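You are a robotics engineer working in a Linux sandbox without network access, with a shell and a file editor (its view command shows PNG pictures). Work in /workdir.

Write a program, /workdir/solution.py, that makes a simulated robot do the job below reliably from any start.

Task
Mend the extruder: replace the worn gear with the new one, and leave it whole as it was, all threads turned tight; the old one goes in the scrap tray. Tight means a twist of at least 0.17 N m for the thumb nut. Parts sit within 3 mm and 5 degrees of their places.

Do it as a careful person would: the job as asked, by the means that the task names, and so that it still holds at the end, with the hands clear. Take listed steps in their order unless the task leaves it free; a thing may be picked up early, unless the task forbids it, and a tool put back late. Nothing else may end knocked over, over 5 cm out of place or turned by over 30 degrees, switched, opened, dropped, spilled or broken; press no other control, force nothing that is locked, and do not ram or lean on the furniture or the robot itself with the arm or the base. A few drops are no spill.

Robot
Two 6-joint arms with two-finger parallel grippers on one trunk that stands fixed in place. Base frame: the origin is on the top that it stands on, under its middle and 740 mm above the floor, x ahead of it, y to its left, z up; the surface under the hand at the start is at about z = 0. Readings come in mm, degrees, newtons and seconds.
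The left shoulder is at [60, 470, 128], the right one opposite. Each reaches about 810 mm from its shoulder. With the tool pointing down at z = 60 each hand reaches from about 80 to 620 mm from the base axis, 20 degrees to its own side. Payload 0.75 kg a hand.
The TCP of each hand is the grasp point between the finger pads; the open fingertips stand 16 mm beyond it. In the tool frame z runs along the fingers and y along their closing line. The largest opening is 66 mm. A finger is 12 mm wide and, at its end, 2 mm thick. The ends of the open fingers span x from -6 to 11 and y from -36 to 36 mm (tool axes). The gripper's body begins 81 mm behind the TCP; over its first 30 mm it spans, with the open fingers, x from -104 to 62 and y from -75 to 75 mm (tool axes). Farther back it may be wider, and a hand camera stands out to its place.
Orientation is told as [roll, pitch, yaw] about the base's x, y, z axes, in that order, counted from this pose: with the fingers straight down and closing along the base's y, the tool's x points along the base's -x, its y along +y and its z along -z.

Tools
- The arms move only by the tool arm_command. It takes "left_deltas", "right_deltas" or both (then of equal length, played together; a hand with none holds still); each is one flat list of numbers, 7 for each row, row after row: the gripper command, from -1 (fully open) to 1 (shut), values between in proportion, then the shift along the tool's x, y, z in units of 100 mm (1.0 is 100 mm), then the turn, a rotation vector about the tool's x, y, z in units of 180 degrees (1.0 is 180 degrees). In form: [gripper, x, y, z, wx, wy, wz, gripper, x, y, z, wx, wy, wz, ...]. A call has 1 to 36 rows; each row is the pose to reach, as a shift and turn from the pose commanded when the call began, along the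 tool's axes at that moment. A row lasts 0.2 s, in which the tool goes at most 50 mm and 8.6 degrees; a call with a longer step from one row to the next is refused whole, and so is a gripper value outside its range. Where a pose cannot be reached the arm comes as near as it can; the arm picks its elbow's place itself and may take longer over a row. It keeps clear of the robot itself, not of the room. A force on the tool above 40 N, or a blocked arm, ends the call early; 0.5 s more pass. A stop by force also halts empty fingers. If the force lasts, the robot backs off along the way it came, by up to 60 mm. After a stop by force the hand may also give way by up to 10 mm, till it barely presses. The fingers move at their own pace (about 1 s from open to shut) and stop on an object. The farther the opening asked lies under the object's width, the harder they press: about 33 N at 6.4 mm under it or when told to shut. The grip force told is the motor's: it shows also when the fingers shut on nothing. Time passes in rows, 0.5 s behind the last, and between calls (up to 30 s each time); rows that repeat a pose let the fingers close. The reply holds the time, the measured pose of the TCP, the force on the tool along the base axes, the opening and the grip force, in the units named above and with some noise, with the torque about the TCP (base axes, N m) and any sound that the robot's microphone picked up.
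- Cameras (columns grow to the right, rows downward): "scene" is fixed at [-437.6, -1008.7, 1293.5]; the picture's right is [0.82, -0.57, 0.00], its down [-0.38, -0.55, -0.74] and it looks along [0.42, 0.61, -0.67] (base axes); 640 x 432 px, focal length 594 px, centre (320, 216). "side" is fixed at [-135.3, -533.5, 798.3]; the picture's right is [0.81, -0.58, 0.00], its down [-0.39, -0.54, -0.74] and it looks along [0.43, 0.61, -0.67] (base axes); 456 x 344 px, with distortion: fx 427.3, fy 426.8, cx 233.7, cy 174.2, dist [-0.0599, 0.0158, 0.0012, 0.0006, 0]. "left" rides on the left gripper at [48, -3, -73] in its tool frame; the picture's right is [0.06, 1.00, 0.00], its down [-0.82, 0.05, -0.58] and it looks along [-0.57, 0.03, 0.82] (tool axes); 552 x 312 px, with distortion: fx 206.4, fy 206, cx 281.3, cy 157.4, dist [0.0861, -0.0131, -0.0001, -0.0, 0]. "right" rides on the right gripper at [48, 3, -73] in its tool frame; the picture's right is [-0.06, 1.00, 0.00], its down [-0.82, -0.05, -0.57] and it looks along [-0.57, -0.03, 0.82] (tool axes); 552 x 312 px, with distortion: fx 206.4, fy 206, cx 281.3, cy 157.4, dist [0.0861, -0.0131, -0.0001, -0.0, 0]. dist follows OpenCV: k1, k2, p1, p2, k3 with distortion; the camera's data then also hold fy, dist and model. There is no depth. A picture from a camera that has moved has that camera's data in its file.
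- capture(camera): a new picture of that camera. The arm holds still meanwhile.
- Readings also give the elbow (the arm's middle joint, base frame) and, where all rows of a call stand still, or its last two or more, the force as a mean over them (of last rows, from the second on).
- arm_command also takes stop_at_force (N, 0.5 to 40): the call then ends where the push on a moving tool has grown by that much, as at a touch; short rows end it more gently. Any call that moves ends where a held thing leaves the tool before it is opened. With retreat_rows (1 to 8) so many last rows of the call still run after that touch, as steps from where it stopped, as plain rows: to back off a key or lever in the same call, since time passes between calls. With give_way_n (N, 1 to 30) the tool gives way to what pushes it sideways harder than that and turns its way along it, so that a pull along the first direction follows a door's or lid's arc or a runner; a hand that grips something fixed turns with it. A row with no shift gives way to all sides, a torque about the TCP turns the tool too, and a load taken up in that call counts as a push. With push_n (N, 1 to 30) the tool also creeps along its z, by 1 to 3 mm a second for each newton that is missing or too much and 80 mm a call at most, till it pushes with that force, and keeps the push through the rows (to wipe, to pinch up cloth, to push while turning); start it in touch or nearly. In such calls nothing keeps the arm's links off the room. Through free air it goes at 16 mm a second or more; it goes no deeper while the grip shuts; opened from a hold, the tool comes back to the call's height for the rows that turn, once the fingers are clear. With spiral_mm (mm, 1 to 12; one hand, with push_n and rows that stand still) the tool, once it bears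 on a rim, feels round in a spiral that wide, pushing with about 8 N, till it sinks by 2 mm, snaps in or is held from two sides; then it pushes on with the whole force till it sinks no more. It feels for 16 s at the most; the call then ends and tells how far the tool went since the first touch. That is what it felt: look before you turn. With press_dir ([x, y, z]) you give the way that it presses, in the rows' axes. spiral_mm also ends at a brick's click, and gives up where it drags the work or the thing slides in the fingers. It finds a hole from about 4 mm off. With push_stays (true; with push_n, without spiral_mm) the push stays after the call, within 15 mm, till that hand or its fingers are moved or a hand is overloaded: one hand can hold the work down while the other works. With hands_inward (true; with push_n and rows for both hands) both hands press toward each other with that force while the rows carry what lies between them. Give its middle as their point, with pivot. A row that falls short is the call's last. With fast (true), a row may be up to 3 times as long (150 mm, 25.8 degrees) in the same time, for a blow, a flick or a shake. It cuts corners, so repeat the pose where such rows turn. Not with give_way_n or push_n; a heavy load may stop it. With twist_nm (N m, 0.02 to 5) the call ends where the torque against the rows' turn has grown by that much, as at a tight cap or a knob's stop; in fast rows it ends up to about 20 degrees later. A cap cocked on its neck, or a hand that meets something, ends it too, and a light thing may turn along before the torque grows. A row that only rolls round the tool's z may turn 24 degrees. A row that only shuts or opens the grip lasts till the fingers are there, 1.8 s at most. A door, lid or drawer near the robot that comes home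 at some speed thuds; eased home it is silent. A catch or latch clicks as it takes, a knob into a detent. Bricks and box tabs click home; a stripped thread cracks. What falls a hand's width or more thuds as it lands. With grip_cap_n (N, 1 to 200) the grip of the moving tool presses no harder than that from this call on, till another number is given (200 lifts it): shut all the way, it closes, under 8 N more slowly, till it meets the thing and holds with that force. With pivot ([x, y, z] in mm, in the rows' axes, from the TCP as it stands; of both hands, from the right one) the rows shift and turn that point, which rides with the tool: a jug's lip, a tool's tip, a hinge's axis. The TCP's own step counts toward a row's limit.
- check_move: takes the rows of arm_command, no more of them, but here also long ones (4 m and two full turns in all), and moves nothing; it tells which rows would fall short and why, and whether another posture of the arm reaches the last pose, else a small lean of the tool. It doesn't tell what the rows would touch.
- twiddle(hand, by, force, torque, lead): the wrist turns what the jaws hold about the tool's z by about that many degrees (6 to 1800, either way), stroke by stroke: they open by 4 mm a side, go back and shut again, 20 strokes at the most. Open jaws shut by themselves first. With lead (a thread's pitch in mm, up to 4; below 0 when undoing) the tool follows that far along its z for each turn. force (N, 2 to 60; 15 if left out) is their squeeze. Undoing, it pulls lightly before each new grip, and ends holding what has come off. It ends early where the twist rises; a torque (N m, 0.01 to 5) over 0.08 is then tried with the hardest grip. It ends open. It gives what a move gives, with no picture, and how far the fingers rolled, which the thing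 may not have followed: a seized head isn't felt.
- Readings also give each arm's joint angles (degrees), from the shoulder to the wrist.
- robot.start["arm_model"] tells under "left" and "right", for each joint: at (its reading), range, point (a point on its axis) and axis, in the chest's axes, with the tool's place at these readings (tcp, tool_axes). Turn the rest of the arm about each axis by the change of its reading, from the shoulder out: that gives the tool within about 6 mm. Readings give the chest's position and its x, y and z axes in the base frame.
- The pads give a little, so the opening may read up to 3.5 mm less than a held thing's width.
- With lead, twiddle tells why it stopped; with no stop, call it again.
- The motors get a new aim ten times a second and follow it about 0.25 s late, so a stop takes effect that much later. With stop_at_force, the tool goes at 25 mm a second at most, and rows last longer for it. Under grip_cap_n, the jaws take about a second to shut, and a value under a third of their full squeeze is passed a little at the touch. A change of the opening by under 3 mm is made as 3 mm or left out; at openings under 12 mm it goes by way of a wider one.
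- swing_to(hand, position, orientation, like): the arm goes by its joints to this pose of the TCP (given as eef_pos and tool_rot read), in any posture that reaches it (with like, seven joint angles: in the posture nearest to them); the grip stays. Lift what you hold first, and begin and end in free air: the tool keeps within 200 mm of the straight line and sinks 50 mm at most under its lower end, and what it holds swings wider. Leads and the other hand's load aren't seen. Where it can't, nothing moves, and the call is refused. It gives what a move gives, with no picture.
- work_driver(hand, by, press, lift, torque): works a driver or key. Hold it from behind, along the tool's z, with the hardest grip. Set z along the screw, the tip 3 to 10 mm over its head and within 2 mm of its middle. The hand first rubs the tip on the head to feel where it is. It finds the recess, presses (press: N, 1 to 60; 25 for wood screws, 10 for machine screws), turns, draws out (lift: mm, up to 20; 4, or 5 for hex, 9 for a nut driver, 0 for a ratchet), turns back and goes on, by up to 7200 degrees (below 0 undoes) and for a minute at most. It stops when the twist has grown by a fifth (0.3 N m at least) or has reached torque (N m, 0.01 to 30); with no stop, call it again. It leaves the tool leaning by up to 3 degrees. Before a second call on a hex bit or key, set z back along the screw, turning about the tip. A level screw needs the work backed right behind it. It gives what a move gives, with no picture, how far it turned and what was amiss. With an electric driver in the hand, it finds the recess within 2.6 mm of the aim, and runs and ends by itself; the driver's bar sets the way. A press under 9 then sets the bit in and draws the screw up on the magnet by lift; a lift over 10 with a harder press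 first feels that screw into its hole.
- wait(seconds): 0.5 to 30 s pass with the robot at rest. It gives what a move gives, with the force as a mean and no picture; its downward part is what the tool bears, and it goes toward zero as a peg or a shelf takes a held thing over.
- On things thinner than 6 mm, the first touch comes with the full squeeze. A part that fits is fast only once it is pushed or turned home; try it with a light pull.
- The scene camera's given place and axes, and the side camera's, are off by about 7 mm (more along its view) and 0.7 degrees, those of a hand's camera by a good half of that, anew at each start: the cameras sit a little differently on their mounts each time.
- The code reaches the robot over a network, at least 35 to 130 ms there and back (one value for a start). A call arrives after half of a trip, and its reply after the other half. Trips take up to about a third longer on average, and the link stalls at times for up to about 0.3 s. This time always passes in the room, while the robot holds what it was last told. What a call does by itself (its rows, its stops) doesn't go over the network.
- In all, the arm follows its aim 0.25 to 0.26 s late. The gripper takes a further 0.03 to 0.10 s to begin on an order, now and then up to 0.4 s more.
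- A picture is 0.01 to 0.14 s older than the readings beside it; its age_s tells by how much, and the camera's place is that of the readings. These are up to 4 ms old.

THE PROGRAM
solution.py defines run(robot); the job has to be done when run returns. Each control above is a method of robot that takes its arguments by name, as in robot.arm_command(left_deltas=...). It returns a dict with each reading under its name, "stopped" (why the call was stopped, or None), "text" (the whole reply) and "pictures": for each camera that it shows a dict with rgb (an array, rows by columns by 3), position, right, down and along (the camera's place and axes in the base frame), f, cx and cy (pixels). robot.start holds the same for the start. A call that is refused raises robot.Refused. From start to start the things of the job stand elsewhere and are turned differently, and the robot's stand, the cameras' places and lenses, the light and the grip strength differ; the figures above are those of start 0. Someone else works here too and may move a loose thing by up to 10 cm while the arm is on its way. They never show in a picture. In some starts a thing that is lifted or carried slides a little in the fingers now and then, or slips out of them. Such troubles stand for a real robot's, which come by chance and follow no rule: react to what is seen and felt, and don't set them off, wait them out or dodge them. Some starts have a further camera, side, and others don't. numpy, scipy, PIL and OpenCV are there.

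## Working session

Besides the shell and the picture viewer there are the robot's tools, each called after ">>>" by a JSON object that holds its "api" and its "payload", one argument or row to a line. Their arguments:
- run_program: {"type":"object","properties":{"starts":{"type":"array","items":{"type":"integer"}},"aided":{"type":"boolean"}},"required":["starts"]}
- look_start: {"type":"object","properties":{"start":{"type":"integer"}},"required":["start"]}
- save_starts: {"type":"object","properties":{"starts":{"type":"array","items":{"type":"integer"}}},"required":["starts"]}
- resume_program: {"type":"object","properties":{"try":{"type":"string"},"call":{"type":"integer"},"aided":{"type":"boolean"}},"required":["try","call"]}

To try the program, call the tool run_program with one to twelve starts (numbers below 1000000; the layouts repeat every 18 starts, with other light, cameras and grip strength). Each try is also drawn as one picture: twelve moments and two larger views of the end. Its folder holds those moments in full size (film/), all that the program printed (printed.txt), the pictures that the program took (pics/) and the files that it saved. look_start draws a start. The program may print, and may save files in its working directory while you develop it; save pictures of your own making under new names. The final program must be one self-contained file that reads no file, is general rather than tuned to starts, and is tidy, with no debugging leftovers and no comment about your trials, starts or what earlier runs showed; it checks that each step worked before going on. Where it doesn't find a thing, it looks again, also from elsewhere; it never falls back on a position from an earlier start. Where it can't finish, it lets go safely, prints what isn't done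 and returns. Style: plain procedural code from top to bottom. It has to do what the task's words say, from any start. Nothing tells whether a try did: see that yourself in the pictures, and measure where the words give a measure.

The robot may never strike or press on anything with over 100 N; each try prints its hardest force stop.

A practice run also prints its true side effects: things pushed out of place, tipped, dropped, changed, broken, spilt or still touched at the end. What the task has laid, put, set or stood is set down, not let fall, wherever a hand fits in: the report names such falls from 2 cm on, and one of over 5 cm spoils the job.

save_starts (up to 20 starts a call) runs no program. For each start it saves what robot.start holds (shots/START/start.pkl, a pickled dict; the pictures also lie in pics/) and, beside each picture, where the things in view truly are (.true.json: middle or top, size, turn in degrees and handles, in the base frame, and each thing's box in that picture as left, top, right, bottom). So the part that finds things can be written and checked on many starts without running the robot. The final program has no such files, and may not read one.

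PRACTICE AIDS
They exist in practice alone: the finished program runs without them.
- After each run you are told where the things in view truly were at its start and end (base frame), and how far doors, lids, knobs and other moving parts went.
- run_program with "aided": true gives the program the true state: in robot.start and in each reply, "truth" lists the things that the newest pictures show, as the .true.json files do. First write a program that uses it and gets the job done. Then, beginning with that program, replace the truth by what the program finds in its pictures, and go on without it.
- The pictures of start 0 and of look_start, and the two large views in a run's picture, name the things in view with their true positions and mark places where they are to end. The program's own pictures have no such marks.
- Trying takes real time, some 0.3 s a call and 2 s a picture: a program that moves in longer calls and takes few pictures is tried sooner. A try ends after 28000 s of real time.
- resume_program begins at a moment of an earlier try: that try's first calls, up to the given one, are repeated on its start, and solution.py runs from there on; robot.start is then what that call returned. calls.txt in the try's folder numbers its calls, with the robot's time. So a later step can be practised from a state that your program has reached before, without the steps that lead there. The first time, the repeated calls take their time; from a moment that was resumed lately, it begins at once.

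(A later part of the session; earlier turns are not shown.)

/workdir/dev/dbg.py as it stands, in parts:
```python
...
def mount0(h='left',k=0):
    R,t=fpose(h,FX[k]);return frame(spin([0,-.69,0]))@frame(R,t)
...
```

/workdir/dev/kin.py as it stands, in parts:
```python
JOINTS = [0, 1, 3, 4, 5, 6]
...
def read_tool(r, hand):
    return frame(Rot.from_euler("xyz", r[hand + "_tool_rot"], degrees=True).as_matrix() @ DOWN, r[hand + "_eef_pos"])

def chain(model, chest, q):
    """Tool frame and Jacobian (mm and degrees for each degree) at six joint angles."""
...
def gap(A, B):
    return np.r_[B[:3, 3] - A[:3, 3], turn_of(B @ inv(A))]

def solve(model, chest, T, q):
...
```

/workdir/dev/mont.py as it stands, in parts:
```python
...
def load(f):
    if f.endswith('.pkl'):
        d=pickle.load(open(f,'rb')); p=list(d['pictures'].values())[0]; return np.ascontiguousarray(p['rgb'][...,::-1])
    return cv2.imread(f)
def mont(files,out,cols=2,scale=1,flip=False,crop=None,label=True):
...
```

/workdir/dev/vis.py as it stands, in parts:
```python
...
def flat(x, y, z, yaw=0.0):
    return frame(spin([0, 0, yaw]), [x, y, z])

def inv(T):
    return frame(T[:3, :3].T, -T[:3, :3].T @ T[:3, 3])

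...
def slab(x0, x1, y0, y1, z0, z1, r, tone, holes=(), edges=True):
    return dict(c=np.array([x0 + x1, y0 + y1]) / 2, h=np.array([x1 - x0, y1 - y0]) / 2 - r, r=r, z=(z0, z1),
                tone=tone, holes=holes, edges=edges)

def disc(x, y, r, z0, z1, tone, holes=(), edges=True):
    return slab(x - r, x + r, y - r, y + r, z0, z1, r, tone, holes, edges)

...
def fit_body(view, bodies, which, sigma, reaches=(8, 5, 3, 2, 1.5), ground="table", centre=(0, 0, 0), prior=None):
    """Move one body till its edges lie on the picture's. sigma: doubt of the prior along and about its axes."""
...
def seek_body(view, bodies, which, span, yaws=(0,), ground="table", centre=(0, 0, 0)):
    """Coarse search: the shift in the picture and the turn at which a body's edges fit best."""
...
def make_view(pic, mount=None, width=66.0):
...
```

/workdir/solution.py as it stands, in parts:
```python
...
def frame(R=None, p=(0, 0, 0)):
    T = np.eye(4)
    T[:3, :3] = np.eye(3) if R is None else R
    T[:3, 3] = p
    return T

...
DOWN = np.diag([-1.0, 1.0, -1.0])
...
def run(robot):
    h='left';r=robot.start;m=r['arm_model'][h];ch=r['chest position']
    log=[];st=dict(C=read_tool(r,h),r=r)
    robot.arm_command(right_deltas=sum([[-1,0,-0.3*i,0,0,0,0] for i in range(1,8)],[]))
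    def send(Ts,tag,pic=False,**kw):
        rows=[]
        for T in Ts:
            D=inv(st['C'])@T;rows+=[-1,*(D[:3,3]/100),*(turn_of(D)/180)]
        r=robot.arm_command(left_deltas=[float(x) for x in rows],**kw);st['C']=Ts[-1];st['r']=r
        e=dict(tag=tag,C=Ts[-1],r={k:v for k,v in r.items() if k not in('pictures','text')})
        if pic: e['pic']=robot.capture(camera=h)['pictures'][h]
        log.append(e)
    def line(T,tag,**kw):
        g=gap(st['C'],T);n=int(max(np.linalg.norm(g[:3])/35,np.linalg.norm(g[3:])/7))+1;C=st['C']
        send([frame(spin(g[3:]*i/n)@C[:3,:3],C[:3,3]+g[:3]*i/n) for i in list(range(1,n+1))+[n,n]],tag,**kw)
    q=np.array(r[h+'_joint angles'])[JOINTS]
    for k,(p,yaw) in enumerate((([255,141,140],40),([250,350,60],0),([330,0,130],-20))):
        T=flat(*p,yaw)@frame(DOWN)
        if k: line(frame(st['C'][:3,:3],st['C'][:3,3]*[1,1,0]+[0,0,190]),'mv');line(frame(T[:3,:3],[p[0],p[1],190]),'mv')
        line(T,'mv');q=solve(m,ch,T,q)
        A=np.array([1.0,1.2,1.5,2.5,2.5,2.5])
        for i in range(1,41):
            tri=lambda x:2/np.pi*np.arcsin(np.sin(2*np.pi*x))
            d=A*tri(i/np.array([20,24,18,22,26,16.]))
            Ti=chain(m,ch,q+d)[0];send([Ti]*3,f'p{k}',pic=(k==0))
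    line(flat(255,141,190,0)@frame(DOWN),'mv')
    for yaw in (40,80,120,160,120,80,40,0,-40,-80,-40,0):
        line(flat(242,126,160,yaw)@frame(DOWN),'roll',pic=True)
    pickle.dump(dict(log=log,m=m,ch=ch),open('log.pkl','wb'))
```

>>> {"api": "run_program", "payload": {
  "starts": [0]
}}

```text
start 0: the program ran to its end; ended at 192 s after 193 calls; force stops 0; side effects: none; picture: runs/006_start0/film.png
truly, at the start (base frame, mm): extruder middle [242.0, 126.0, 50.0], turned -50.0 degrees; new gear middle [309.0, 370.0, 15.0], turned -112.0 degrees; idler lever middle [254.0, 93.0, 73.0], turned -50.0 degrees; extruder cover middle [235.0, 135.0, 83.0], turned -50.0 degrees; thumb nut middle [200.0, 177.0, 93.0], turned -50.0 degrees; thumb nut middle [281.0, 104.0, 92.0], turned -50.0 degrees; feed knob middle [226.0, 146.0, 99.0], turned -50.0 degrees; worn gear middle [246.0, 121.0, 68.0], turned -50.0 degrees; extruder tray top [404.0, -216.0, 4.0], turned -99.0 degrees; scrap tray middle [404.0, -216.0, 8.0], turned -99.0 degrees; extruder spares tray middle [309.0, 370.0, 8.0], turned -112.0 degrees; extruder leaflet middle [579.0, 141.0, 133.0], turned -95.0 degrees
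truly, at the end (base frame, mm): extruder middle [242.0, 126.0, 50.0], turned -50.0 degrees; new gear middle [309.0, 370.0, 15.0], turned -112.0 degrees; idler lever middle [254.0, 93.0, 73.0], turned -50.0 degrees; extruder cover middle [235.0, 135.0, 83.0], turned -50.0 degrees; thumb nut middle [200.0, 177.0, 93.0], turned -50.0 degrees; thumb nut middle [281.0, 104.0, 92.0], turned -50.0 degrees; feed knob middle [226.0, 146.0, 99.0], turned -50.0 degrees; worn gear middle [246.0, 121.0, 68.0], turned -50.0 degrees; extruder tray top [404.0, -216.0, 4.0], turned -99.0 degrees; scrap tray middle [404.0, -216.0, 8.0], turned -99.0 degrees; extruder spares tray middle [309.0, 370.0, 8.0], turned -112.0 degrees; extruder leaflet middle [579.0, 141.0, 133.0], turned -95.0 degrees
```

```bash
cd /workdir; python3 -c "import matplotlib" ; cat > dev/plot.py <<'E'
import numpy as np,cv2
COL=[(200,0,0),(0,150,0),(0,0,220),(150,0,150),(0,140,200),(90,90,90)]
def panel(series,title='',W=400,H=260,line=True):
    im=np.full((H,W,3),255,np.uint8)
    X=np.concatenate([np.asarray(s[0],float) for s in series]);Y=np.concatenate([np.asarray(s[1],float) for s in series])
    x0,x1,y0,y1=X.min(),X.max()+1e-9,Y.min(),Y.max()+1e-9
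    P=lambda x,y:(int(45+(x-x0)/(x1-x0)*(W-55)),int(H-20-(y-y0)/(y1-y0)*(H-40)))
    if y0<0<y1:cv2.line(im,P(x0,0),P(x1,0),(200,200,200))
    if x0<0<x1:cv2.line(im,P(0,y0),P(0,y1),(200,200,200))
    for k,(x,y) in enumerate(series):
        p=[P(a,b) for a,b in zip(x,y)]
        if line:cv2.polylines(im,[np.array(p)],False,COL[k%6],1,cv2.LINE_AA)
        for a in p:cv2.circle(im,a,2,COL[k%6],-1)
    for t,p in((title,(50,12)),(f'{y1:.2f}',(0,25)),(f'{y0:.2f}',(0,H-20)),(f'{x0:.2f}',(45,H-4)),(f'{x1:.2f}',(W-50,H-4))):cv2.putText(im,t,p,0,.4,(0,0,0),1,cv2.LINE_AA)
    return im
E
cat > dev/t2.py <<'E'
import sys;sys.path.insert(0,'dev')
from dbg import *;from mont import mont;from plot import panel
exec(open('dev/kin.py').read())
D=pickle.load(open('runs/006_start0/log.pkl','rb'));m,ch=D['m'],D['ch']
S={}
for e in D['log']:
    r=e['r'];T=read_tool(r,'left');q0=np.array(r['left_joint angles'])[JOINTS];q=solve(m,ch,T,q0);c=solve(m,ch,e['C'],q0);J=chain(m,ch,q)[1]
    tau=(np.degrees(J[:3]).T@np.array(r['left_wrist_force'])/1000+J[3:].T@np.array(r['left_moment']))
    e.update(q=q,c=c,tau=tau,q0=q0);S.setdefault(e['tag'],[]).append(e)
print(np.std([e['q']-e['q0'] for e in D['log']],0),np.mean([e['q']-e['q0'] for e in D['log']],0))
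ims=[]
for j in range(6):
    g=lambda k,n:np.array([e[n][j] for e in S[k]])
    ims.append(panel([(g(k,'c')-g(k,'c').mean(),g(k,'c')-g(k,'q')) for k in('p0','p1','p2')],f'j{j} c-q vs c'))
    ims.append(panel([(g(k,'c')-g(k,'q'),g(k,'tau')) for k in('p0','p1','p2','mv','roll')],f'j{j} tau vs c-q',line=False))
mont(ims,'pics/m.png',4)
E
python3 dev/t2.py
```

```text
[0.0410445  0.05089975 0.07717444 0.03945979 0.05997791 0.05360739] [-0.00284261  0.02938812 -0.03865318 -0.00827196  0.00166745 -0.00238603]Traceback (most recent call last):
  File "<string>", line 1, in <module>
    import matplotlib
ModuleNotFoundError: No module named 'matplotlib'
```

View /workdir/pics/m.png

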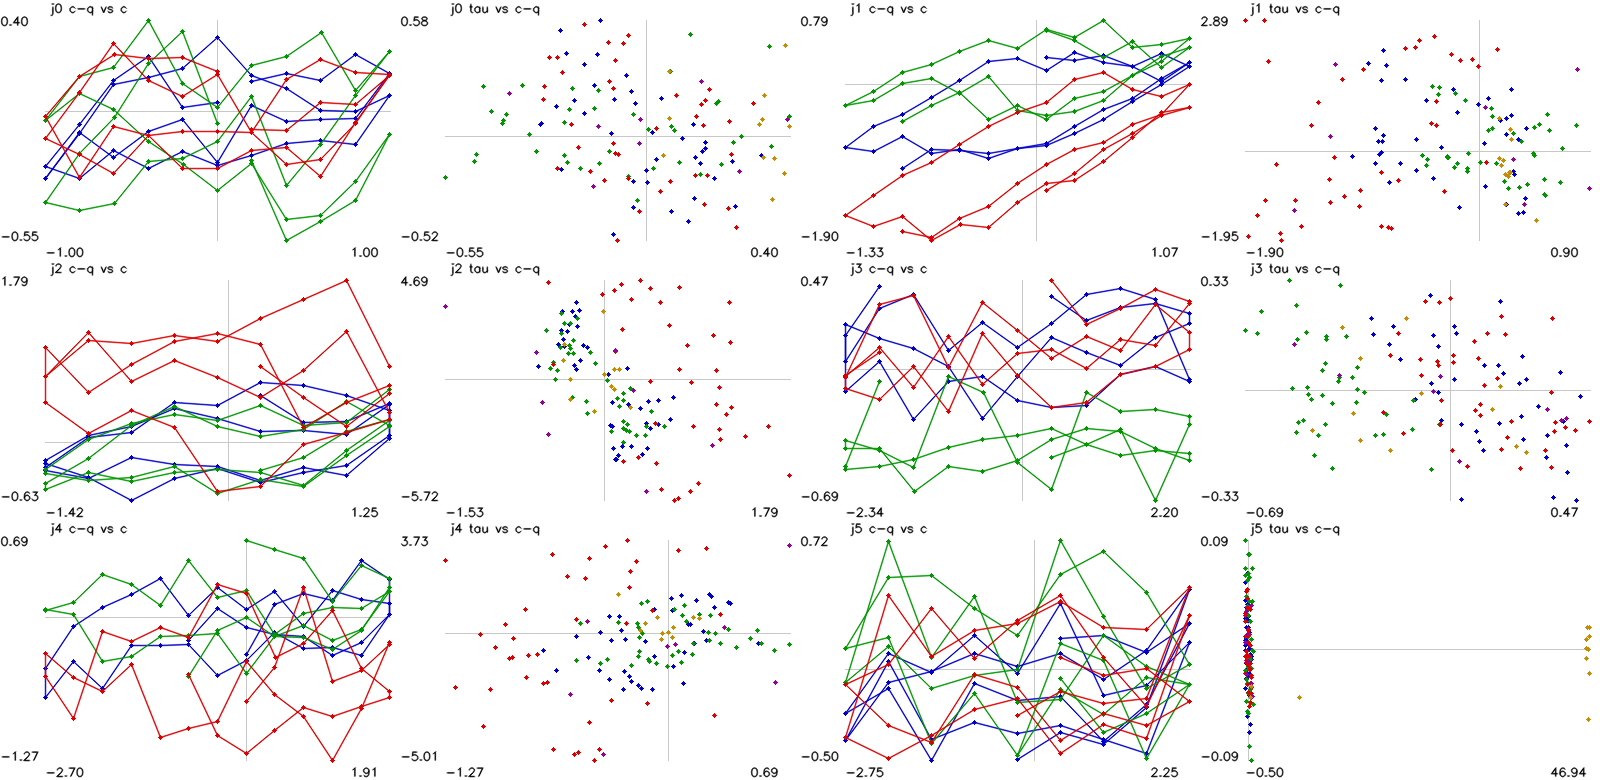

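```bash
cd /workdir; cat >> dev/t2.py <<'E'
np.set_printoptions(suppress=True,linewidth=200)
for e in S['p0'][:26]:
    r=e['r'];print((e['c']-S['p0'][-1]['c']).round(2),(e['c']-e['q']).round(2),gap(read_tool(r,'left'),e['C']).round(1),r['left_wrist_force'],r['left_moment'])
for e in S['roll']: print(e['r']['left_tool_rot'],e['r']['left_joint angles'],e['r']['stopped'],e['r'].get("left joints allow a turn about the tool's z of"))
print(m['range'])
E
python3 dev/t2.py
```

```text
[0.0410445  0.05089975 0.07717444 0.03945979 0.05997791 0.05360739] [-0.00284261  0.02938812 -0.03865318 -0.00827196  0.00166745 -0.00238603]
[ 0.2   1.   -1.    2.27  0.77  0.63] [ 0.13  0.32  0.52  0.38 -0.32  0.17] [-2.6  0.1 -4.8  0.3  0.6  0.1] [-0.2, 0.4, 2.6] [-0.28, -0.25, -0.07]
[ 0.4   1.2  -0.67  2.73  1.15  1.25] [0.16 0.29 0.22 0.26 0.12 0.19] [-2.4  0.3 -3.   0.4  0.5  0.1] [-1.5, 2.9, 0.5] [-0.29, -0.09, 0.0]
[ 0.6   1.4  -0.33  3.18  1.54  1.88] [0.14 0.36 0.24 0.33 0.22 0.1 ] [-2.7  0.6 -3.5  0.5  0.7  0.1] [0.5, -0.3, 3.1] [-0.1, -0.17, 0.0]
[ 0.8   1.6  -0.    3.64  1.92  2.5 ] [0.25 0.22 0.43 0.35 0.15 0.26] [-3.8  0.9 -3.4  0.5  0.7  0.1] [1.1, 0.3, 2.2] [-0.25, -0.27, -0.06]
[ 1.    1.8  -0.    4.09  2.31  1.87] [ 0.16  0.38  0.08  0.3   0.51 -0.19] [-2.9  0.9 -2.7  0.7  0.7 -0.3] [0.5, -0.9, 2.2] [-0.15, -0.18, 0.03]
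[ 0.8   2.   -0.33  4.09  2.69  1.25] [-0.03  0.22 -0.25  0.24  0.34 -0.4 ] [-0.5 -0.4 -0.1  0.1  0.4 -0.3] [-4.4, 6.7, -1.9] [-0.3, -0.15, 0.07]
[ 0.6   1.8  -0.67  3.64  2.69  0.62] [-0.03 -0.   -0.33  0.17  0.03 -0.15] [ 0.5 -1.5  1.6 -0.4 -0.  -0.1] [-2.6, 6.2, -3.7] [-0.33, -0.1, 0.08]
[ 0.4   1.6  -1.    3.18  2.31  0.  ] [-0.04 -0.21 -0.44  0.02 -0.33 -0.17] [ 1.9 -2.8  3.4 -0.9 -0.5 -0.1] [-1.5, 1.3, -2.7] [0.28, 0.23, 0.02]
[ 0.2   1.4  -1.33  2.73  1.92 -0.62] [ 0.03 -0.43 -0.28  0.09 -0.27 -0.08] [ 0.7 -2.2  4.1 -0.9 -0.4 -0.1] [0.8, -0.6, -2.0] [0.33, 0.15, -0.03]
[ 0.    1.2  -1.67  2.27  1.54 -1.25] [-0.22 -0.59 -0.4   0.17 -0.28 -0.5 ] [ 2.2 -2.   5.9 -1.2 -0.5 -0.2] [-2.1, 1.4, -3.5] [0.2, 0.19, 0.0]
[-0.2   1.   -2.    1.82  1.15 -1.87] [-0.03 -0.75 -0.63 -0.04 -0.13 -0.1 ] [ 2.1 -2.7  8.1 -1.3 -0.8 -0.1] [2.0, -2.4, -4.0] [0.26, 0.25, 0.04]
[-0.4   0.8  -2.33  1.36  0.77 -2.5 ] [-0.09 -0.78 -0.39 -0.26 -0.38 -0.24] [ 2.8 -1.8  7.2 -1.2 -1.  -0.2] [-0.2, -0.7, -5.4] [0.1, 0.13, 0.02]
[-0.6   0.6  -2.67  0.91  0.38 -1.87] [-0.2  -0.9  -0.23  0.01 -0.52  0.09] [ 2.5 -1.6  7.3 -1.4 -0.8  0.3] [0.8, -2.3, -4.0] [0.27, 0.26, 0.02]
[-0.8   0.4  -2.67  0.45 -0.   -1.25] [-0.09 -0.8  -0.27  0.11 -0.24 -0.01] [ 1.2 -1.5  6.8 -1.2 -0.6  0.1] [2.6, -1.7, -3.1] [0.23, 0.22, -0.01]
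[-1.    0.2  -2.33  0.   -0.38 -0.63] [-0.29 -0.84  0.06  0.16 -0.25  0.19] [ 1.3  0.5  5.4 -1.  -0.4  0.5] [4.8, -7.9, 0.0] [0.26, 0.26, 0.01]
[-0.8   0.   -2.   -0.45 -0.77 -0.  ] [-0.09 -0.64  0.11  0.24 -0.25 -0.02] [-0.1 -0.2  3.8 -0.8 -0.2  0.1] [6.8, -10.9, 2.2] [0.27, 0.26, 0.04]
[-0.6  -0.2  -1.67 -0.45 -1.15  0.62] [ 0.12 -0.82  0.44  0.04 -0.63  0.37] [-0.9 -0.3  3.3 -0.9 -0.5  0.2] [5.8, -7.1, 0.8] [0.35, 0.13, 0.01]
[-0.4  -0.4  -1.33  0.   -1.54  1.25] [ 0.15 -0.77  0.41  0.32 -0.39 -0.14] [-2.2 -0.4  3.2 -0.8 -0.1 -0.2] [4.8, -6.9, 0.0] [0.22, 0.03, -0.01]
[-0.2  -0.2  -1.    0.45 -1.92  1.88] [ 0.19 -0.51  0.66  0.4  -0.71 -0.09] [-2.7 -0.6  0.1 -0.7  0.  -0.2] [2.6, -2.9, -0.3] [0.12, -0.04, -0.05]
[-0.    0.   -0.67  0.91 -1.92  2.5 ] [ 0.32 -0.37  0.63  0.1  -0.45  0.15] [-2.9  0.1 -0.7 -0.2 -0.  -0.1] [2.9, -4.3, 2.0] [0.14, -0.03, 0.01]
[ 0.2   0.2  -0.33  1.36 -1.54  1.87] [ 0.16 -0.16  0.52  0.25 -0.08 -0.46] [-2.8  1.  -1.6  0.1  0.3 -0.5] [2.3, -3.5, 3.2] [0.01, -0.12, 0.01]
[ 0.4   0.4  -0.    1.82 -1.15  1.25] [ 0.1   0.05  0.35  0.12  0.09 -0.38] [-1.9  1.2 -2.1  0.4  0.3 -0.5] [1.2, -2.2, 1.5] [-0.22, -0.07, 0.04]
[ 0.6   0.6  -0.    2.27 -0.77  0.62] [ 0.    0.28  0.04  0.24  0.2  -0.31] [-1.2  0.3 -2.1  0.3  0.5 -0.2] [-0.6, 2.2, 0.2] [-0.32, -0.15, 0.01]
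[ 0.8   0.8  -0.33  2.73 -0.38 -0.  ] [ 0.    0.32 -0.36  0.4   0.35 -0.35] [-0.9 -1.2 -0.3  0.1  0.5 -0.2] [-3.2, 6.6, -1.5] [-0.19, -0.18, -0.01]
[ 1.    1.   -0.67  3.18  0.   -0.63] [ 0.07  0.17 -0.28  0.43  0.02 -0.29] [-1.  -2.1  0.3 -0.3  0.3 -0.2] [-3.4, 8.2, -2.9] [-0.26, -0.26, -0.02]
[ 0.8   1.2  -1.    3.64  0.38 -1.25] [-0.14  0.39 -0.42  0.37  0.27 -0.39] [ 0.3 -1.2 -0.4  0.   0.4 -0.1] [-3.9, 5.6, -2.3] [-0.24, -0.19, 0.01]
[-0.6, -0.1, 39.9] [61.7, 6.4, 0.0, 94.3, -0.2, 78.8, 101.6] None [270.0, -70.0]
[-0.4, 0.1, 79.8] [62.1, 6.6, 0.0, 94.4, -0.2, 78.6, 141.9] None [310.0, -30.0]
[-0.2, 0.3, 113.1] [62.1, 6.6, 0.0, 94.4, -0.2, 78.6, 175.2] None [350.0, 0.0]
[-0.2, 0.3, 113.1] [62.1, 6.6, 0.0, 94.4, -0.1, 78.6, 175.2] None [350.0, 0.0]
[0.2, 0.4, 73.7] [61.8, 6.6, 0.0, 94.5, 0.5, 78.7, 135.3] None [310.0, -40.0]
[-0.2, 0.3, 33.8] [61.8, 6.7, 0.0, 94.5, 0.3, 78.7, 95.5] None [270.0, -80.0]
[-0.1, 0.3, -6.1] [61.7, 6.7, 0.0, 94.6, 0.4, 78.9, 55.5] None [230.0, -120.0]
[-0.4, 0.0, -46.0] [61.7, 6.7, 0.0, 94.6, 0.4, 78.7, 15.6] None [190.0, -160.0]
[-0.3, -0.2, -86.4] [61.7, 6.7, 0.0, 94.8, 0.3, 78.6, -24.8] None [150.0, -200.0]
[-0.1, -0.2, -126.0] [61.8, 6.7, 0.0, 94.8, 0.2, 78.6, -64.3] None [110.0, -240.0]
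[-0.2, 0.0, -86.5] [61.8, 6.7, 0.0, 94.8, 0.2, 78.7, -24.8] None [150.0, -200.0]
[-0.1, 0.1, -46.4] [61.8, 6.7, 0.0, 94.8, 0.2, 78.6, 15.3] None [190.0, -160.0]
[[-175.0, 175.0], [-104.0, 70.0], [0.0, 0.0], [2.0, 178.0], [-175.0, 175.0], [-105.0, 126.0], [-175.0, 175.0]]
```

```bash
cd /workdir; python3 - <<'E'
exec(open('dev/t2.py').read().split("ims=[]")[0])
np.set_printoptions(suppress=True,linewidth=200,precision=2)
for k in ('p0','p1','p2'):
    L=np.array([e['c']-e['q'] for e in S[k]]);W=np.array([e['r']['left_wrist_force']+e['r']['left_moment'] for e in S[k]])
    A=np.c_[L,np.ones(len(L))];x=np.linalg.lstsq(A,W,rcond=None)[0];print(k,'resid',(A@x-W).std(0),'sd',W.std(0),'lag mean',L.mean(0),'sd',L.std(0))
    J=chain(m,ch,S[k][0]['q'])[1]
    for pt in (0,-95,-200):
      Wm=W.copy(); Wm[:,3:]+=np.cross([0,0,-pt/1000],W[:,:3])
      tau=np.c_[W[:,:3]/1000,Wm[:,3:]]@np.vstack([np.degrees(J[:3]),J[3:]])
      print(pt,'corr',np.array([np.corrcoef(tau[:,j],L[:,j])[0,1] for j in range(6)]),tau.std(0))
TOP=[slab(-78,56,-26,26,80,86,6,'orange',[(6.8,0,13)]),disc(-66,0,11.8,86,98.5,'brass'),disc(42,16,11.8,86,98.5,'brass'),disc(-25.1,0,13.8,90,108,'green'),
 slab(-90,90,-52,52,0,8,0.01,'base'),slab(-78,66,-30,30,50,56,0.01,'deck'),slab(33,51,-50,26,67,79,4,'blue',edges=False)]
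E=flat(242,126,0,-50);M0=mount0();res=[]
for e in S['p0']+S['roll']:
    v=make_view(e['pic'],M0,66);Tr=read_tool(e['r'],'left');T=inv(Tr@M0)@E
    T1,sc=seek_body(v,[(TOP,T)],0,30,(-2,),centre=(0,0,86));f=fit_body(v,[(TOP,T1)],0,[10,10,10,5,5,5],centre=(0,0,86))
    Tt=E@inv(f['T'])@inv(M0);e['Tt']=Tt;e['fit']=f['T']
    res.append(gap(Tr,Tt))
res=np.array(res);print(res[:40].mean(0),res[:40].std(0));print(res[:40:2]);print(res[40:])
pickle.dump(S,open('dev/S6.pkl','wb'))
E
```

```text
[0.0410445  0.05089975 0.07717444 0.03945979 0.05997791 0.05360739] [-0.00284261  0.02938812 -0.03865318 -0.00827196  0.00166745 -0.00238603]
p0 resid [1.42 2.23 1.18 0.12 0.09 0.03] sd [3.83 6.2  2.53 0.25 0.19 0.03] lag mean [-0.02 -0.27  0.01  0.12 -0.08 -0.1 ] sd [0.16 0.47 0.34 0.2  0.28 0.24]
0 corr [-0.5  -0.32 -0.75 -0.58  0.45 -0.35] [0.26 0.92 2.34 0.16 1.22 0.03]
-95 corr [-0.5  -0.85 -0.79 -0.63  0.34 -0.34] [0.26 0.98 1.69 0.11 0.54 0.03]
-200 corr [-0.5  -0.97 -0.85 -0.56 -0.68 -0.33] [0.26 1.48 1.05 0.08 0.31 0.03]
p1 resid [2.18 1.37 0.82 0.1  0.12 0.03] sd [4.   2.54 2.06 0.15 0.28 0.05] lag mean [-0.09  0.12 -0.06 -0.4   0.05  0.06] sd [0.26 0.36 0.32 0.15 0.29 0.32]
0 corr [ 0.05 -0.23 -0.81 -0.49  0.1  -0.23] [0.19 0.67 1.84 0.14 0.76 0.05]
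-95 corr [ 0.05 -0.71 -0.83 -0.46 -0.21 -0.21] [0.19 0.63 1.43 0.1  0.36 0.05]
-200 corr [ 0.05 -0.87 -0.83 -0.22 -0.76 -0.19] [0.19 0.89 1.02 0.08 0.31 0.05]
p2 resid [3.55 6.2  2.4  0.19 0.13 0.02] sd [ 7.43 12.7   3.32  0.25  0.18  0.03] lag mean [-0.01 -0.93  0.69  0.11 -0.54 -0.05] sd [0.17 0.6  0.5  0.18 0.39 0.27]
0 corr [-0.53  0.38 -0.41 -0.36  0.21 -0.52] [0.29 1.66 3.39 0.15 2.68 0.03]
-95 corr [-0.53 -0.47 -0.39 -0.46  0.18 -0.52] [0.29 0.87 2.02 0.11 1.29 0.03]
-200 corr [-0.53 -0.89 -0.2  -0.56 -0.38 -0.52] [0.29 1.76 0.61 0.08 0.32 0.03]
[ 3.03  3.72  0.75 -0.4   0.93  1.46] [0.96 0.8  0.54 1.01 1.18 0.18]
[[ 2.54  3.31  0.89  0.11  0.19  1.45]
 [ 3.89  4.34 -0.27 -1.85  2.8   1.17]
 [ 3.79  4.18  0.72 -1.39  2.66  1.11]
 [ 4.1   4.49  0.17 -1.91  2.45  1.07]
 [ 2.03  2.5   1.26  0.88 -0.35  1.56]
 [ 2.39  3.17  1.12  0.18  0.22  1.46]
 [ 2.45  3.47  0.91 -0.07  0.25  1.45]
 [ 3.04  3.28  0.6   0.13  0.65  1.54]
 [ 2.81  3.47  0.5   0.09  0.6   1.63]
 [ 2.97  3.49  0.56  0.14  0.71  1.51]
 [ 2.35  3.42  1.17  0.23  0.16  1.52]
 [ 2.43  2.54  0.86  0.85 -0.21  1.63]
 [ 4.51  5.   -0.09 -1.9   2.58  1.84]
 [ 5.12  5.59 -0.17 -2.32  2.92  1.67]
 [ 4.5   5.24 -0.   -2.04  2.48  1.8 ]
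 [ 2.23  2.8   1.13  0.63 -0.11  1.44]
 [ 2.29  3.12  1.13  0.25  0.07  1.41]
 [ 1.8   3.23  1.54  0.48 -0.42  1.52]
 [ 2.13  4.09  1.34 -0.51  0.12  1.38]
 [ 2.66  3.92  0.93 -0.55  0.71  1.37]]
[[ 5.04  5.83  0.47 -1.52  2.31  1.63]
 [ 0.53  4.93  0.95  0.11  0.47  1.48]
 [-1.16  4.28  0.28  0.61  0.9   1.63]
 [-1.08  4.28  0.28  0.63  0.91  1.65]
 [ 1.46  4.51  0.82  0.32  0.62  1.52]
 [ 5.48  5.39  0.63 -1.4   2.46  1.75]
 [ 3.89  1.08  0.83 -0.    0.62  1.66]
 [ 1.98 -0.09  0.23 -0.65  0.17  1.51]
 [ 0.36 -1.77  0.78 -0.32  0.62  1.62]
 [-0.81 -1.22  1.09 -0.02  1.33  1.61]
 [ 0.38 -1.79  0.73 -0.32  0.68  1.62]
 [ 1.96 -0.28  0.44 -0.67  0.19  1.63]]
```

```bash
cd /workdir; python3 - <<'E'
s=open('solution.py').read()
i=s.index("    for k,(p,yaw) in enumerate");j=s.index("    pickle.dump(dict(log")
s=s[:i]+'''    T=flat(255,141,160,40)@frame(DOWN);line(T,'mv');q=solve(m,ch,T,q)
    for j,step in ((0,.03),(1,.06),(2,.06),(3,.08),(4,.08),(5,.05)):
        for i in list(range(1,31))+list(range(29,-1,-1)):
            d=np.zeros(6);d[j]=i*step
            send([chain(m,ch,q+d)[0]]*3,f'j{j}')
'''+s[j:]
open('solution.py','w').write(s)
E
```

```text
(no output)
```

>>> {"api": "run_program", "payload": {
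  "starts": [0]
}}

```text
start 0: the program ran to its end; ended at 437 s after 362 calls; force stops 0; side effects: none; picture: runs/007_start0/film.png
truly, at the start (base frame, mm): extruder middle [242.0, 126.0, 50.0], turned -50.0 degrees; new gear middle [309.0, 370.0, 15.0], turned -112.0 degrees; idler lever middle [254.0, 93.0, 73.0], turned -50.0 degrees; extruder cover middle [235.0, 135.0, 83.0], turned -50.0 degrees; thumb nut middle [200.0, 177.0, 93.0], turned -50.0 degrees; thumb nut middle [281.0, 104.0, 92.0], turned -50.0 degrees; feed knob middle [226.0, 146.0, 99.0], turned -50.0 degrees; worn gear middle [246.0, 121.0, 68.0], turned -50.0 degrees; extruder tray top [404.0, -216.0, 4.0], turned -99.0 degrees; scrap tray middle [404.0, -216.0, 8.0], turned -99.0 degrees; extruder spares tray middle [309.0, 370.0, 8.0], turned -112.0 degrees; extruder leaflet middle [579.0, 141.0, 133.0], turned -95.0 degrees
truly, at the end (base frame, mm): extruder middle [242.0, 126.0, 50.0], turned -50.0 degrees; new gear middle [309.0, 370.0, 15.0], turned -112.0 degrees; idler lever middle [254.0, 93.0, 73.0], turned -50.0 degrees; extruder cover middle [235.0, 135.0, 83.0], turned -50.0 degrees; thumb nut middle [200.0, 177.0, 93.0], turned -50.0 degrees; thumb nut middle [281.0, 104.0, 92.0], turned -50.0 degrees; feed knob middle [226.0, 146.0, 99.0], turned -50.0 degrees; worn gear middle [246.0, 121.0, 68.0], turned -50.0 degrees; extruder tray top [404.0, -216.0, 4.0], turned -99.0 degrees; scrap tray middle [404.0, -216.0, 8.0], turned -99.0 degrees; extruder spares tray middle [309.0, 370.0, 8.0], turned -112.0 degrees; extruder leaflet middle [579.0, 141.0, 133.0], turned -95.0 degrees
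```

```bash
cd /workdir; cat > dev/t3.py <<'E'
import sys;sys.path.insert(0,'dev')
from dbg import *;from mont import mont;from plot import panel
exec(open('dev/kin.py').read())
D=pickle.load(open(sys.argv[1]+'/log.pkl','rb'));m,ch=D['m'],D['ch']
S={}
for e in D['log']:
    r=e['r'];T=read_tool(r,'left');q0=np.array(r['left_joint angles'])[JOINTS];q=solve(m,ch,T,q0);c=solve(m,ch,e['C'],q0);J=chain(m,ch,q)[1]
    F=np.array(r['left_wrist_force']);M=np.array(r['left_moment'])+np.cross([0,0,.2],F)
    tau=(np.degrees(J[:3]).T@F/1000+J[3:].T@M)
    e.update(q=q,c=c,tau=tau,q0=q0);S.setdefault(e['tag'],[]).append(e)
ims=[]
for j in range(6):
    L=S[f'j{j}'];g=lambda n,k=j:np.array([e[n][k] for e in L]);n=np.arange(len(L))
    ims.append(panel([(n,g('c')-g('c')[0]),(n,g('q')-g('c')[0]),(n,g('q0')-g('c')[0])],f'j{j} c,q,q0'))
    ims.append(panel([(n,g('tau'))],f'j{j} tau'))
mont(ims,'pics/m.png',4)
E
python3 dev/t3.py runs/007_start0
```

```text
(no output)
```

View /workdir/pics/m.png

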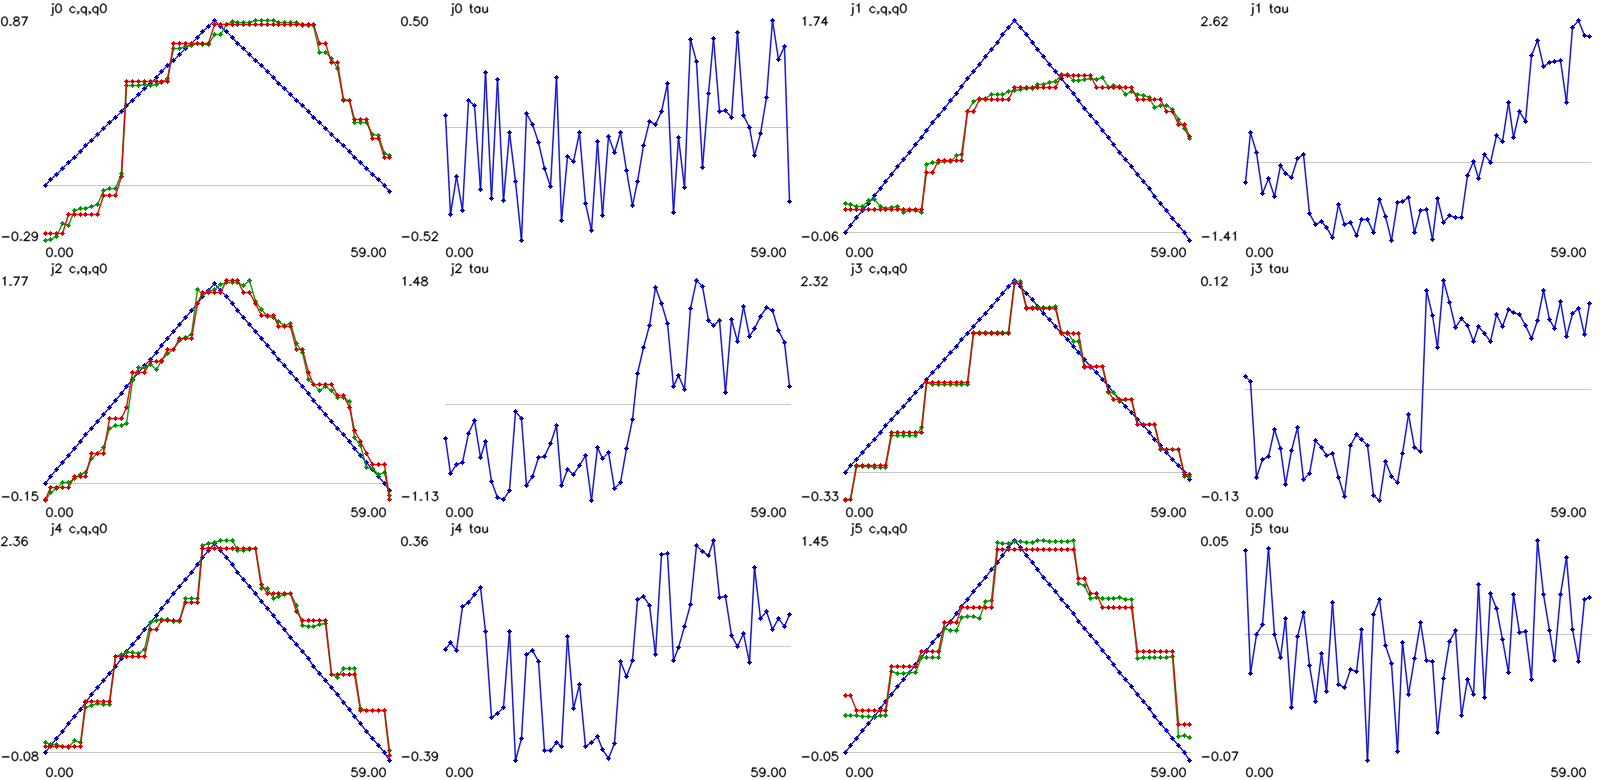

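```bash
cd /workdir; python3 - <<'E'
import sys;sys.argv=['','runs/007_start0']
exec(open('dev/t3.py').read().split("ims=[]")[0])
np.set_printoptions(suppress=True,linewidth=200,precision=2)
ims=[]
for j in range(6):
    L=S[f'j{j}'];n=np.arange(len(L));q=np.array([e['q']-L[0]['q'] for e in L]);c=np.array([e['c']-L[0]['c'] for e in L])
    ims.append(panel([(n,(q-c)[:,k]) for k in range(6)],f'j{j} q-c all',W=550))
    g=np.array([gap(e['C'],read_tool(e['r'],'left')) for e in L])
    ims.append(panel([(n,g[:,k]) for k in range(3)],f'j{j} xyz err',W=550))
mont(ims,'pics/m.png',4)
print(np.diff([e['r']['time'] for e in S['j0']]))
E
```

```text
[1.2 1.2 1.2 1.1 1.2 1.2 1.2 1.2 1.2 1.2 1.2 1.2 1.2 1.2 1.2 1.2 1.2 1.2 1.2 1.2 1.2 1.2 1.2 1.2 1.2 1.2 1.2 1.2 1.2 1.2 1.2 1.2 1.2 1.3 1.2 1.2 1.2 1.2 1.3 1.1 1.3 1.2 1.1 1.3 1.2 1.2 1.2 1.2 1.2
 1.2 1.2 1.1 1.2 1.2 1.2 1.2 1.2 1.3 1.2]
```

View /workdir/pics/m.png

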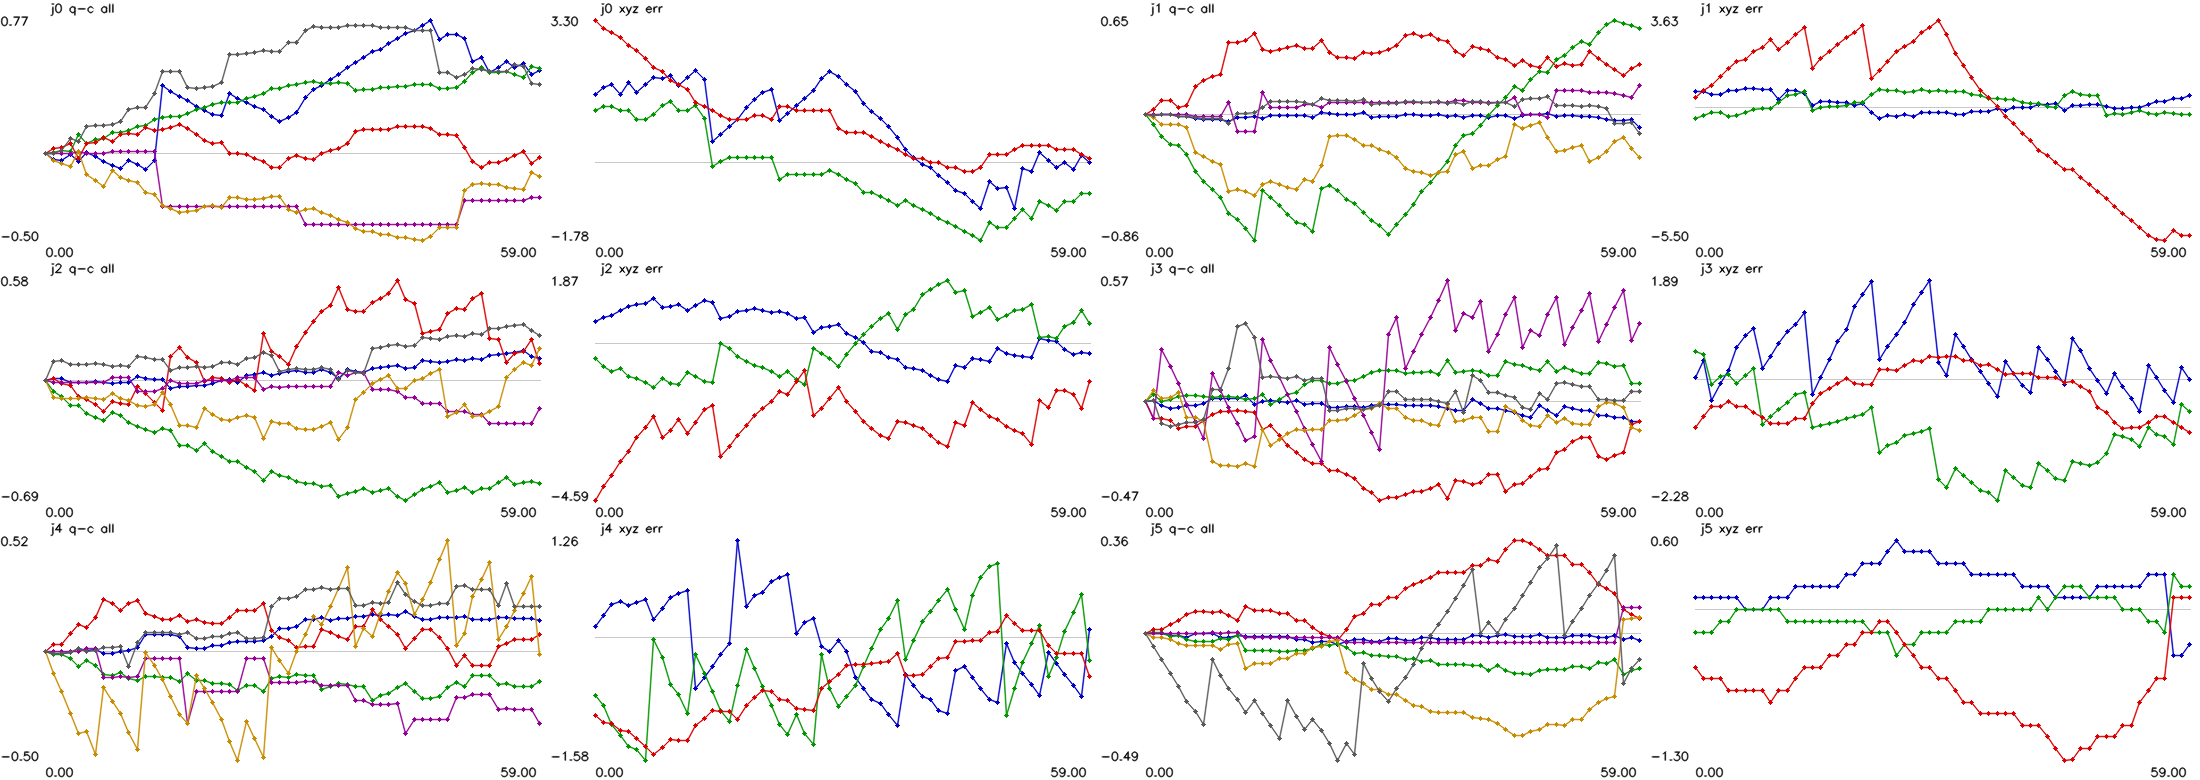

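```bash
cd /workdir; python3 - <<'E'
s=open('solution.py').read()
i=s.index("    for j,step in");j=s.index("    pickle.dump(dict(log")
s=s[:i]+'''    rng=np.random.default_rng(0);T0=flat(262,150,140,40)@frame(DOWN);line(T0,'mv')
    for name in ('direct','updown','updownslow','kick','dither','roll','rolldown'):
        for i in range(16):
            T=frame(p=np.r_[rng.uniform(-1.5,1.5,2),0])@T0;q=solve(m,ch,T,q);up=lambda z,a=0:frame(p=(0,0,z))@T@flat(0,0,0,a)
            if name=='direct':P=[T]
            if name=='updown':P=[up(12),up(12),up(8),up(4),T]
            if name=='updownslow':P=[up(12),up(12)]+[up(z) for z in np.linspace(11,0,12)]
            if name=='kick':P=[chain(m,ch,q+np.array([.7,-1.2,1.2,1,-1,1]))[0]]*2+[T]
            if name=='dither':P=[chain(m,ch,q+np.array([.7,1.2,-1.0,1,-1,1])*a)[0] for a in (1,-.9,.8,-.7,.6,-.5,.4,-.3,.2,-.1,0)]
            if name=='roll':P=[up(0,3),up(0,-2),T]
            if name=='rolldown':P=[up(12,6),up(12,6),up(8,4),up(4,2),T]
            send(P+[T],name,pic=i%2==0)
'''+s[j:]
open('solution.py','w').write(s)
E
```

```text
(no output)
```

>>> {"api": "run_program", "payload": {
  "starts": [0]
}}

```text
start 0: the program ran to its end; ended at 235 s after 171 calls; force stops 0; side effects: none; picture: runs/008_start0/film.png
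truly, at the start (base frame, mm): extruder middle [242.0, 126.0, 50.0], turned -50.0 degrees; new gear middle [309.0, 370.0, 15.0], turned -112.0 degrees; idler lever middle [254.0, 93.0, 73.0], turned -50.0 degrees; extruder cover middle [235.0, 135.0, 83.0], turned -50.0 degrees; thumb nut middle [200.0, 177.0, 93.0], turned -50.0 degrees; thumb nut middle [281.0, 104.0, 92.0], turned -50.0 degrees; feed knob middle [226.0, 146.0, 99.0], turned -50.0 degrees; worn gear middle [246.0, 121.0, 68.0], turned -50.0 degrees; extruder tray top [404.0, -216.0, 4.0], turned -99.0 degrees; scrap tray middle [404.0, -216.0, 8.0], turned -99.0 degrees; extruder spares tray middle [309.0, 370.0, 8.0], turned -112.0 degrees; extruder leaflet middle [579.0, 141.0, 133.0], turned -95.0 degrees
truly, at the end (base frame, mm): extruder middle [242.0, 126.0, 50.0], turned -50.0 degrees; new gear middle [309.0, 370.0, 15.0], turned -112.0 degrees; idler lever middle [254.0, 93.0, 73.0], turned -50.0 degrees; extruder cover middle [235.0, 135.0, 83.0], turned -50.0 degrees; thumb nut middle [200.0, 177.0, 93.0], turned -50.0 degrees; thumb nut middle [281.0, 104.0, 92.0], turned -50.0 degrees; feed knob middle [226.0, 146.0, 99.0], turned -50.0 degrees; worn gear middle [246.0, 121.0, 68.0], turned -50.0 degrees; extruder tray top [404.0, -216.0, 4.0], turned -99.0 degrees; scrap tray middle [404.0, -216.0, 8.0], turned -99.0 degrees; extruder spares tray middle [309.0, 370.0, 8.0], turned -112.0 degrees; extruder leaflet middle [579.0, 141.0, 133.0], turned -95.0 degrees
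```

```bash
cd /workdir; python3 - <<'E'
import sys;sys.argv=['','runs/008_start0']
exec(open('dev/t3.py').read().split("ims=[]")[0])
np.set_printoptions(suppress=True,linewidth=200,precision=2)
for k,L in S.items():
    g=np.array([gap(e['C'],read_tool(e['r'],'left')) for e in L]);l=np.array([e['q']-e['c'] for e in L])
    print(k.ljust(10),g[1:].mean(0),g[1:].std(0),'joint',l[1:].mean(0),l[1:].std(0)) if len(L)>2 else 0
E
```

```text
direct     [ 0.56  0.02  1.33 -0.    0.01 -0.17] [0.76 0.81 0.96 0.08 0.05 0.05] joint [-0.08 -0.02 -0.24  0.01  0.26 -0.24] [0.13 0.12 0.2  0.02 0.1  0.13]
updown     [ 1.01 -0.55  2.13 -0.05 -0.04 -0.1 ] [0.53 0.58 1.62 0.17 0.11 0.  ] joint [-0.08  0.04 -0.47 -0.01  0.37 -0.18] [0.08 0.17 0.22 0.03 0.13 0.08]
updownslow [ 0.54 -0.62  2.03 -0.04 -0.1  -0.16] [0.45 0.55 1.08 0.15 0.07 0.05] joint [ 0.02 -0.01 -0.39 -0.07  0.31 -0.13] [0.08 0.13 0.11 0.03 0.05 0.07]
kick       [-1.89  0.89  0.03 -0.01 -0.08 -0.05] [0.56 0.67 0.67 0.12 0.09 0.07] joint [ 0.2  -0.35  0.45 -0.06 -0.15  0.17] [0.09 0.17 0.24 0.07 0.18 0.09]
dither     [ 0.27  0.61 -2.27  0.44  0.11  0.01] [0.85 0.56 1.26 0.14 0.06 0.11] joint [-0.01  0.32  0.03 -0.14  0.08  0.04] [0.11 0.08 0.26 0.08 0.18 0.17]
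roll       [ 0.6  -0.54 -1.94  0.43  0.08  0.26] [0.73 0.95 0.6  0.09 0.05 0.13] joint [ 0.05  0.49 -0.26 -0.17  0.18  0.36] [0.11 0.18 0.26 0.06 0.08 0.16]
rolldown   [ 1.16 -0.59  1.47 -0.   -0.17 -0.19] [0.72 0.58 1.32 0.14 0.12 0.17] joint [-0.03  0.07 -0.39 -0.14  0.22 -0.18] [0.1  0.17 0.17 0.07 0.18 0.16]
```

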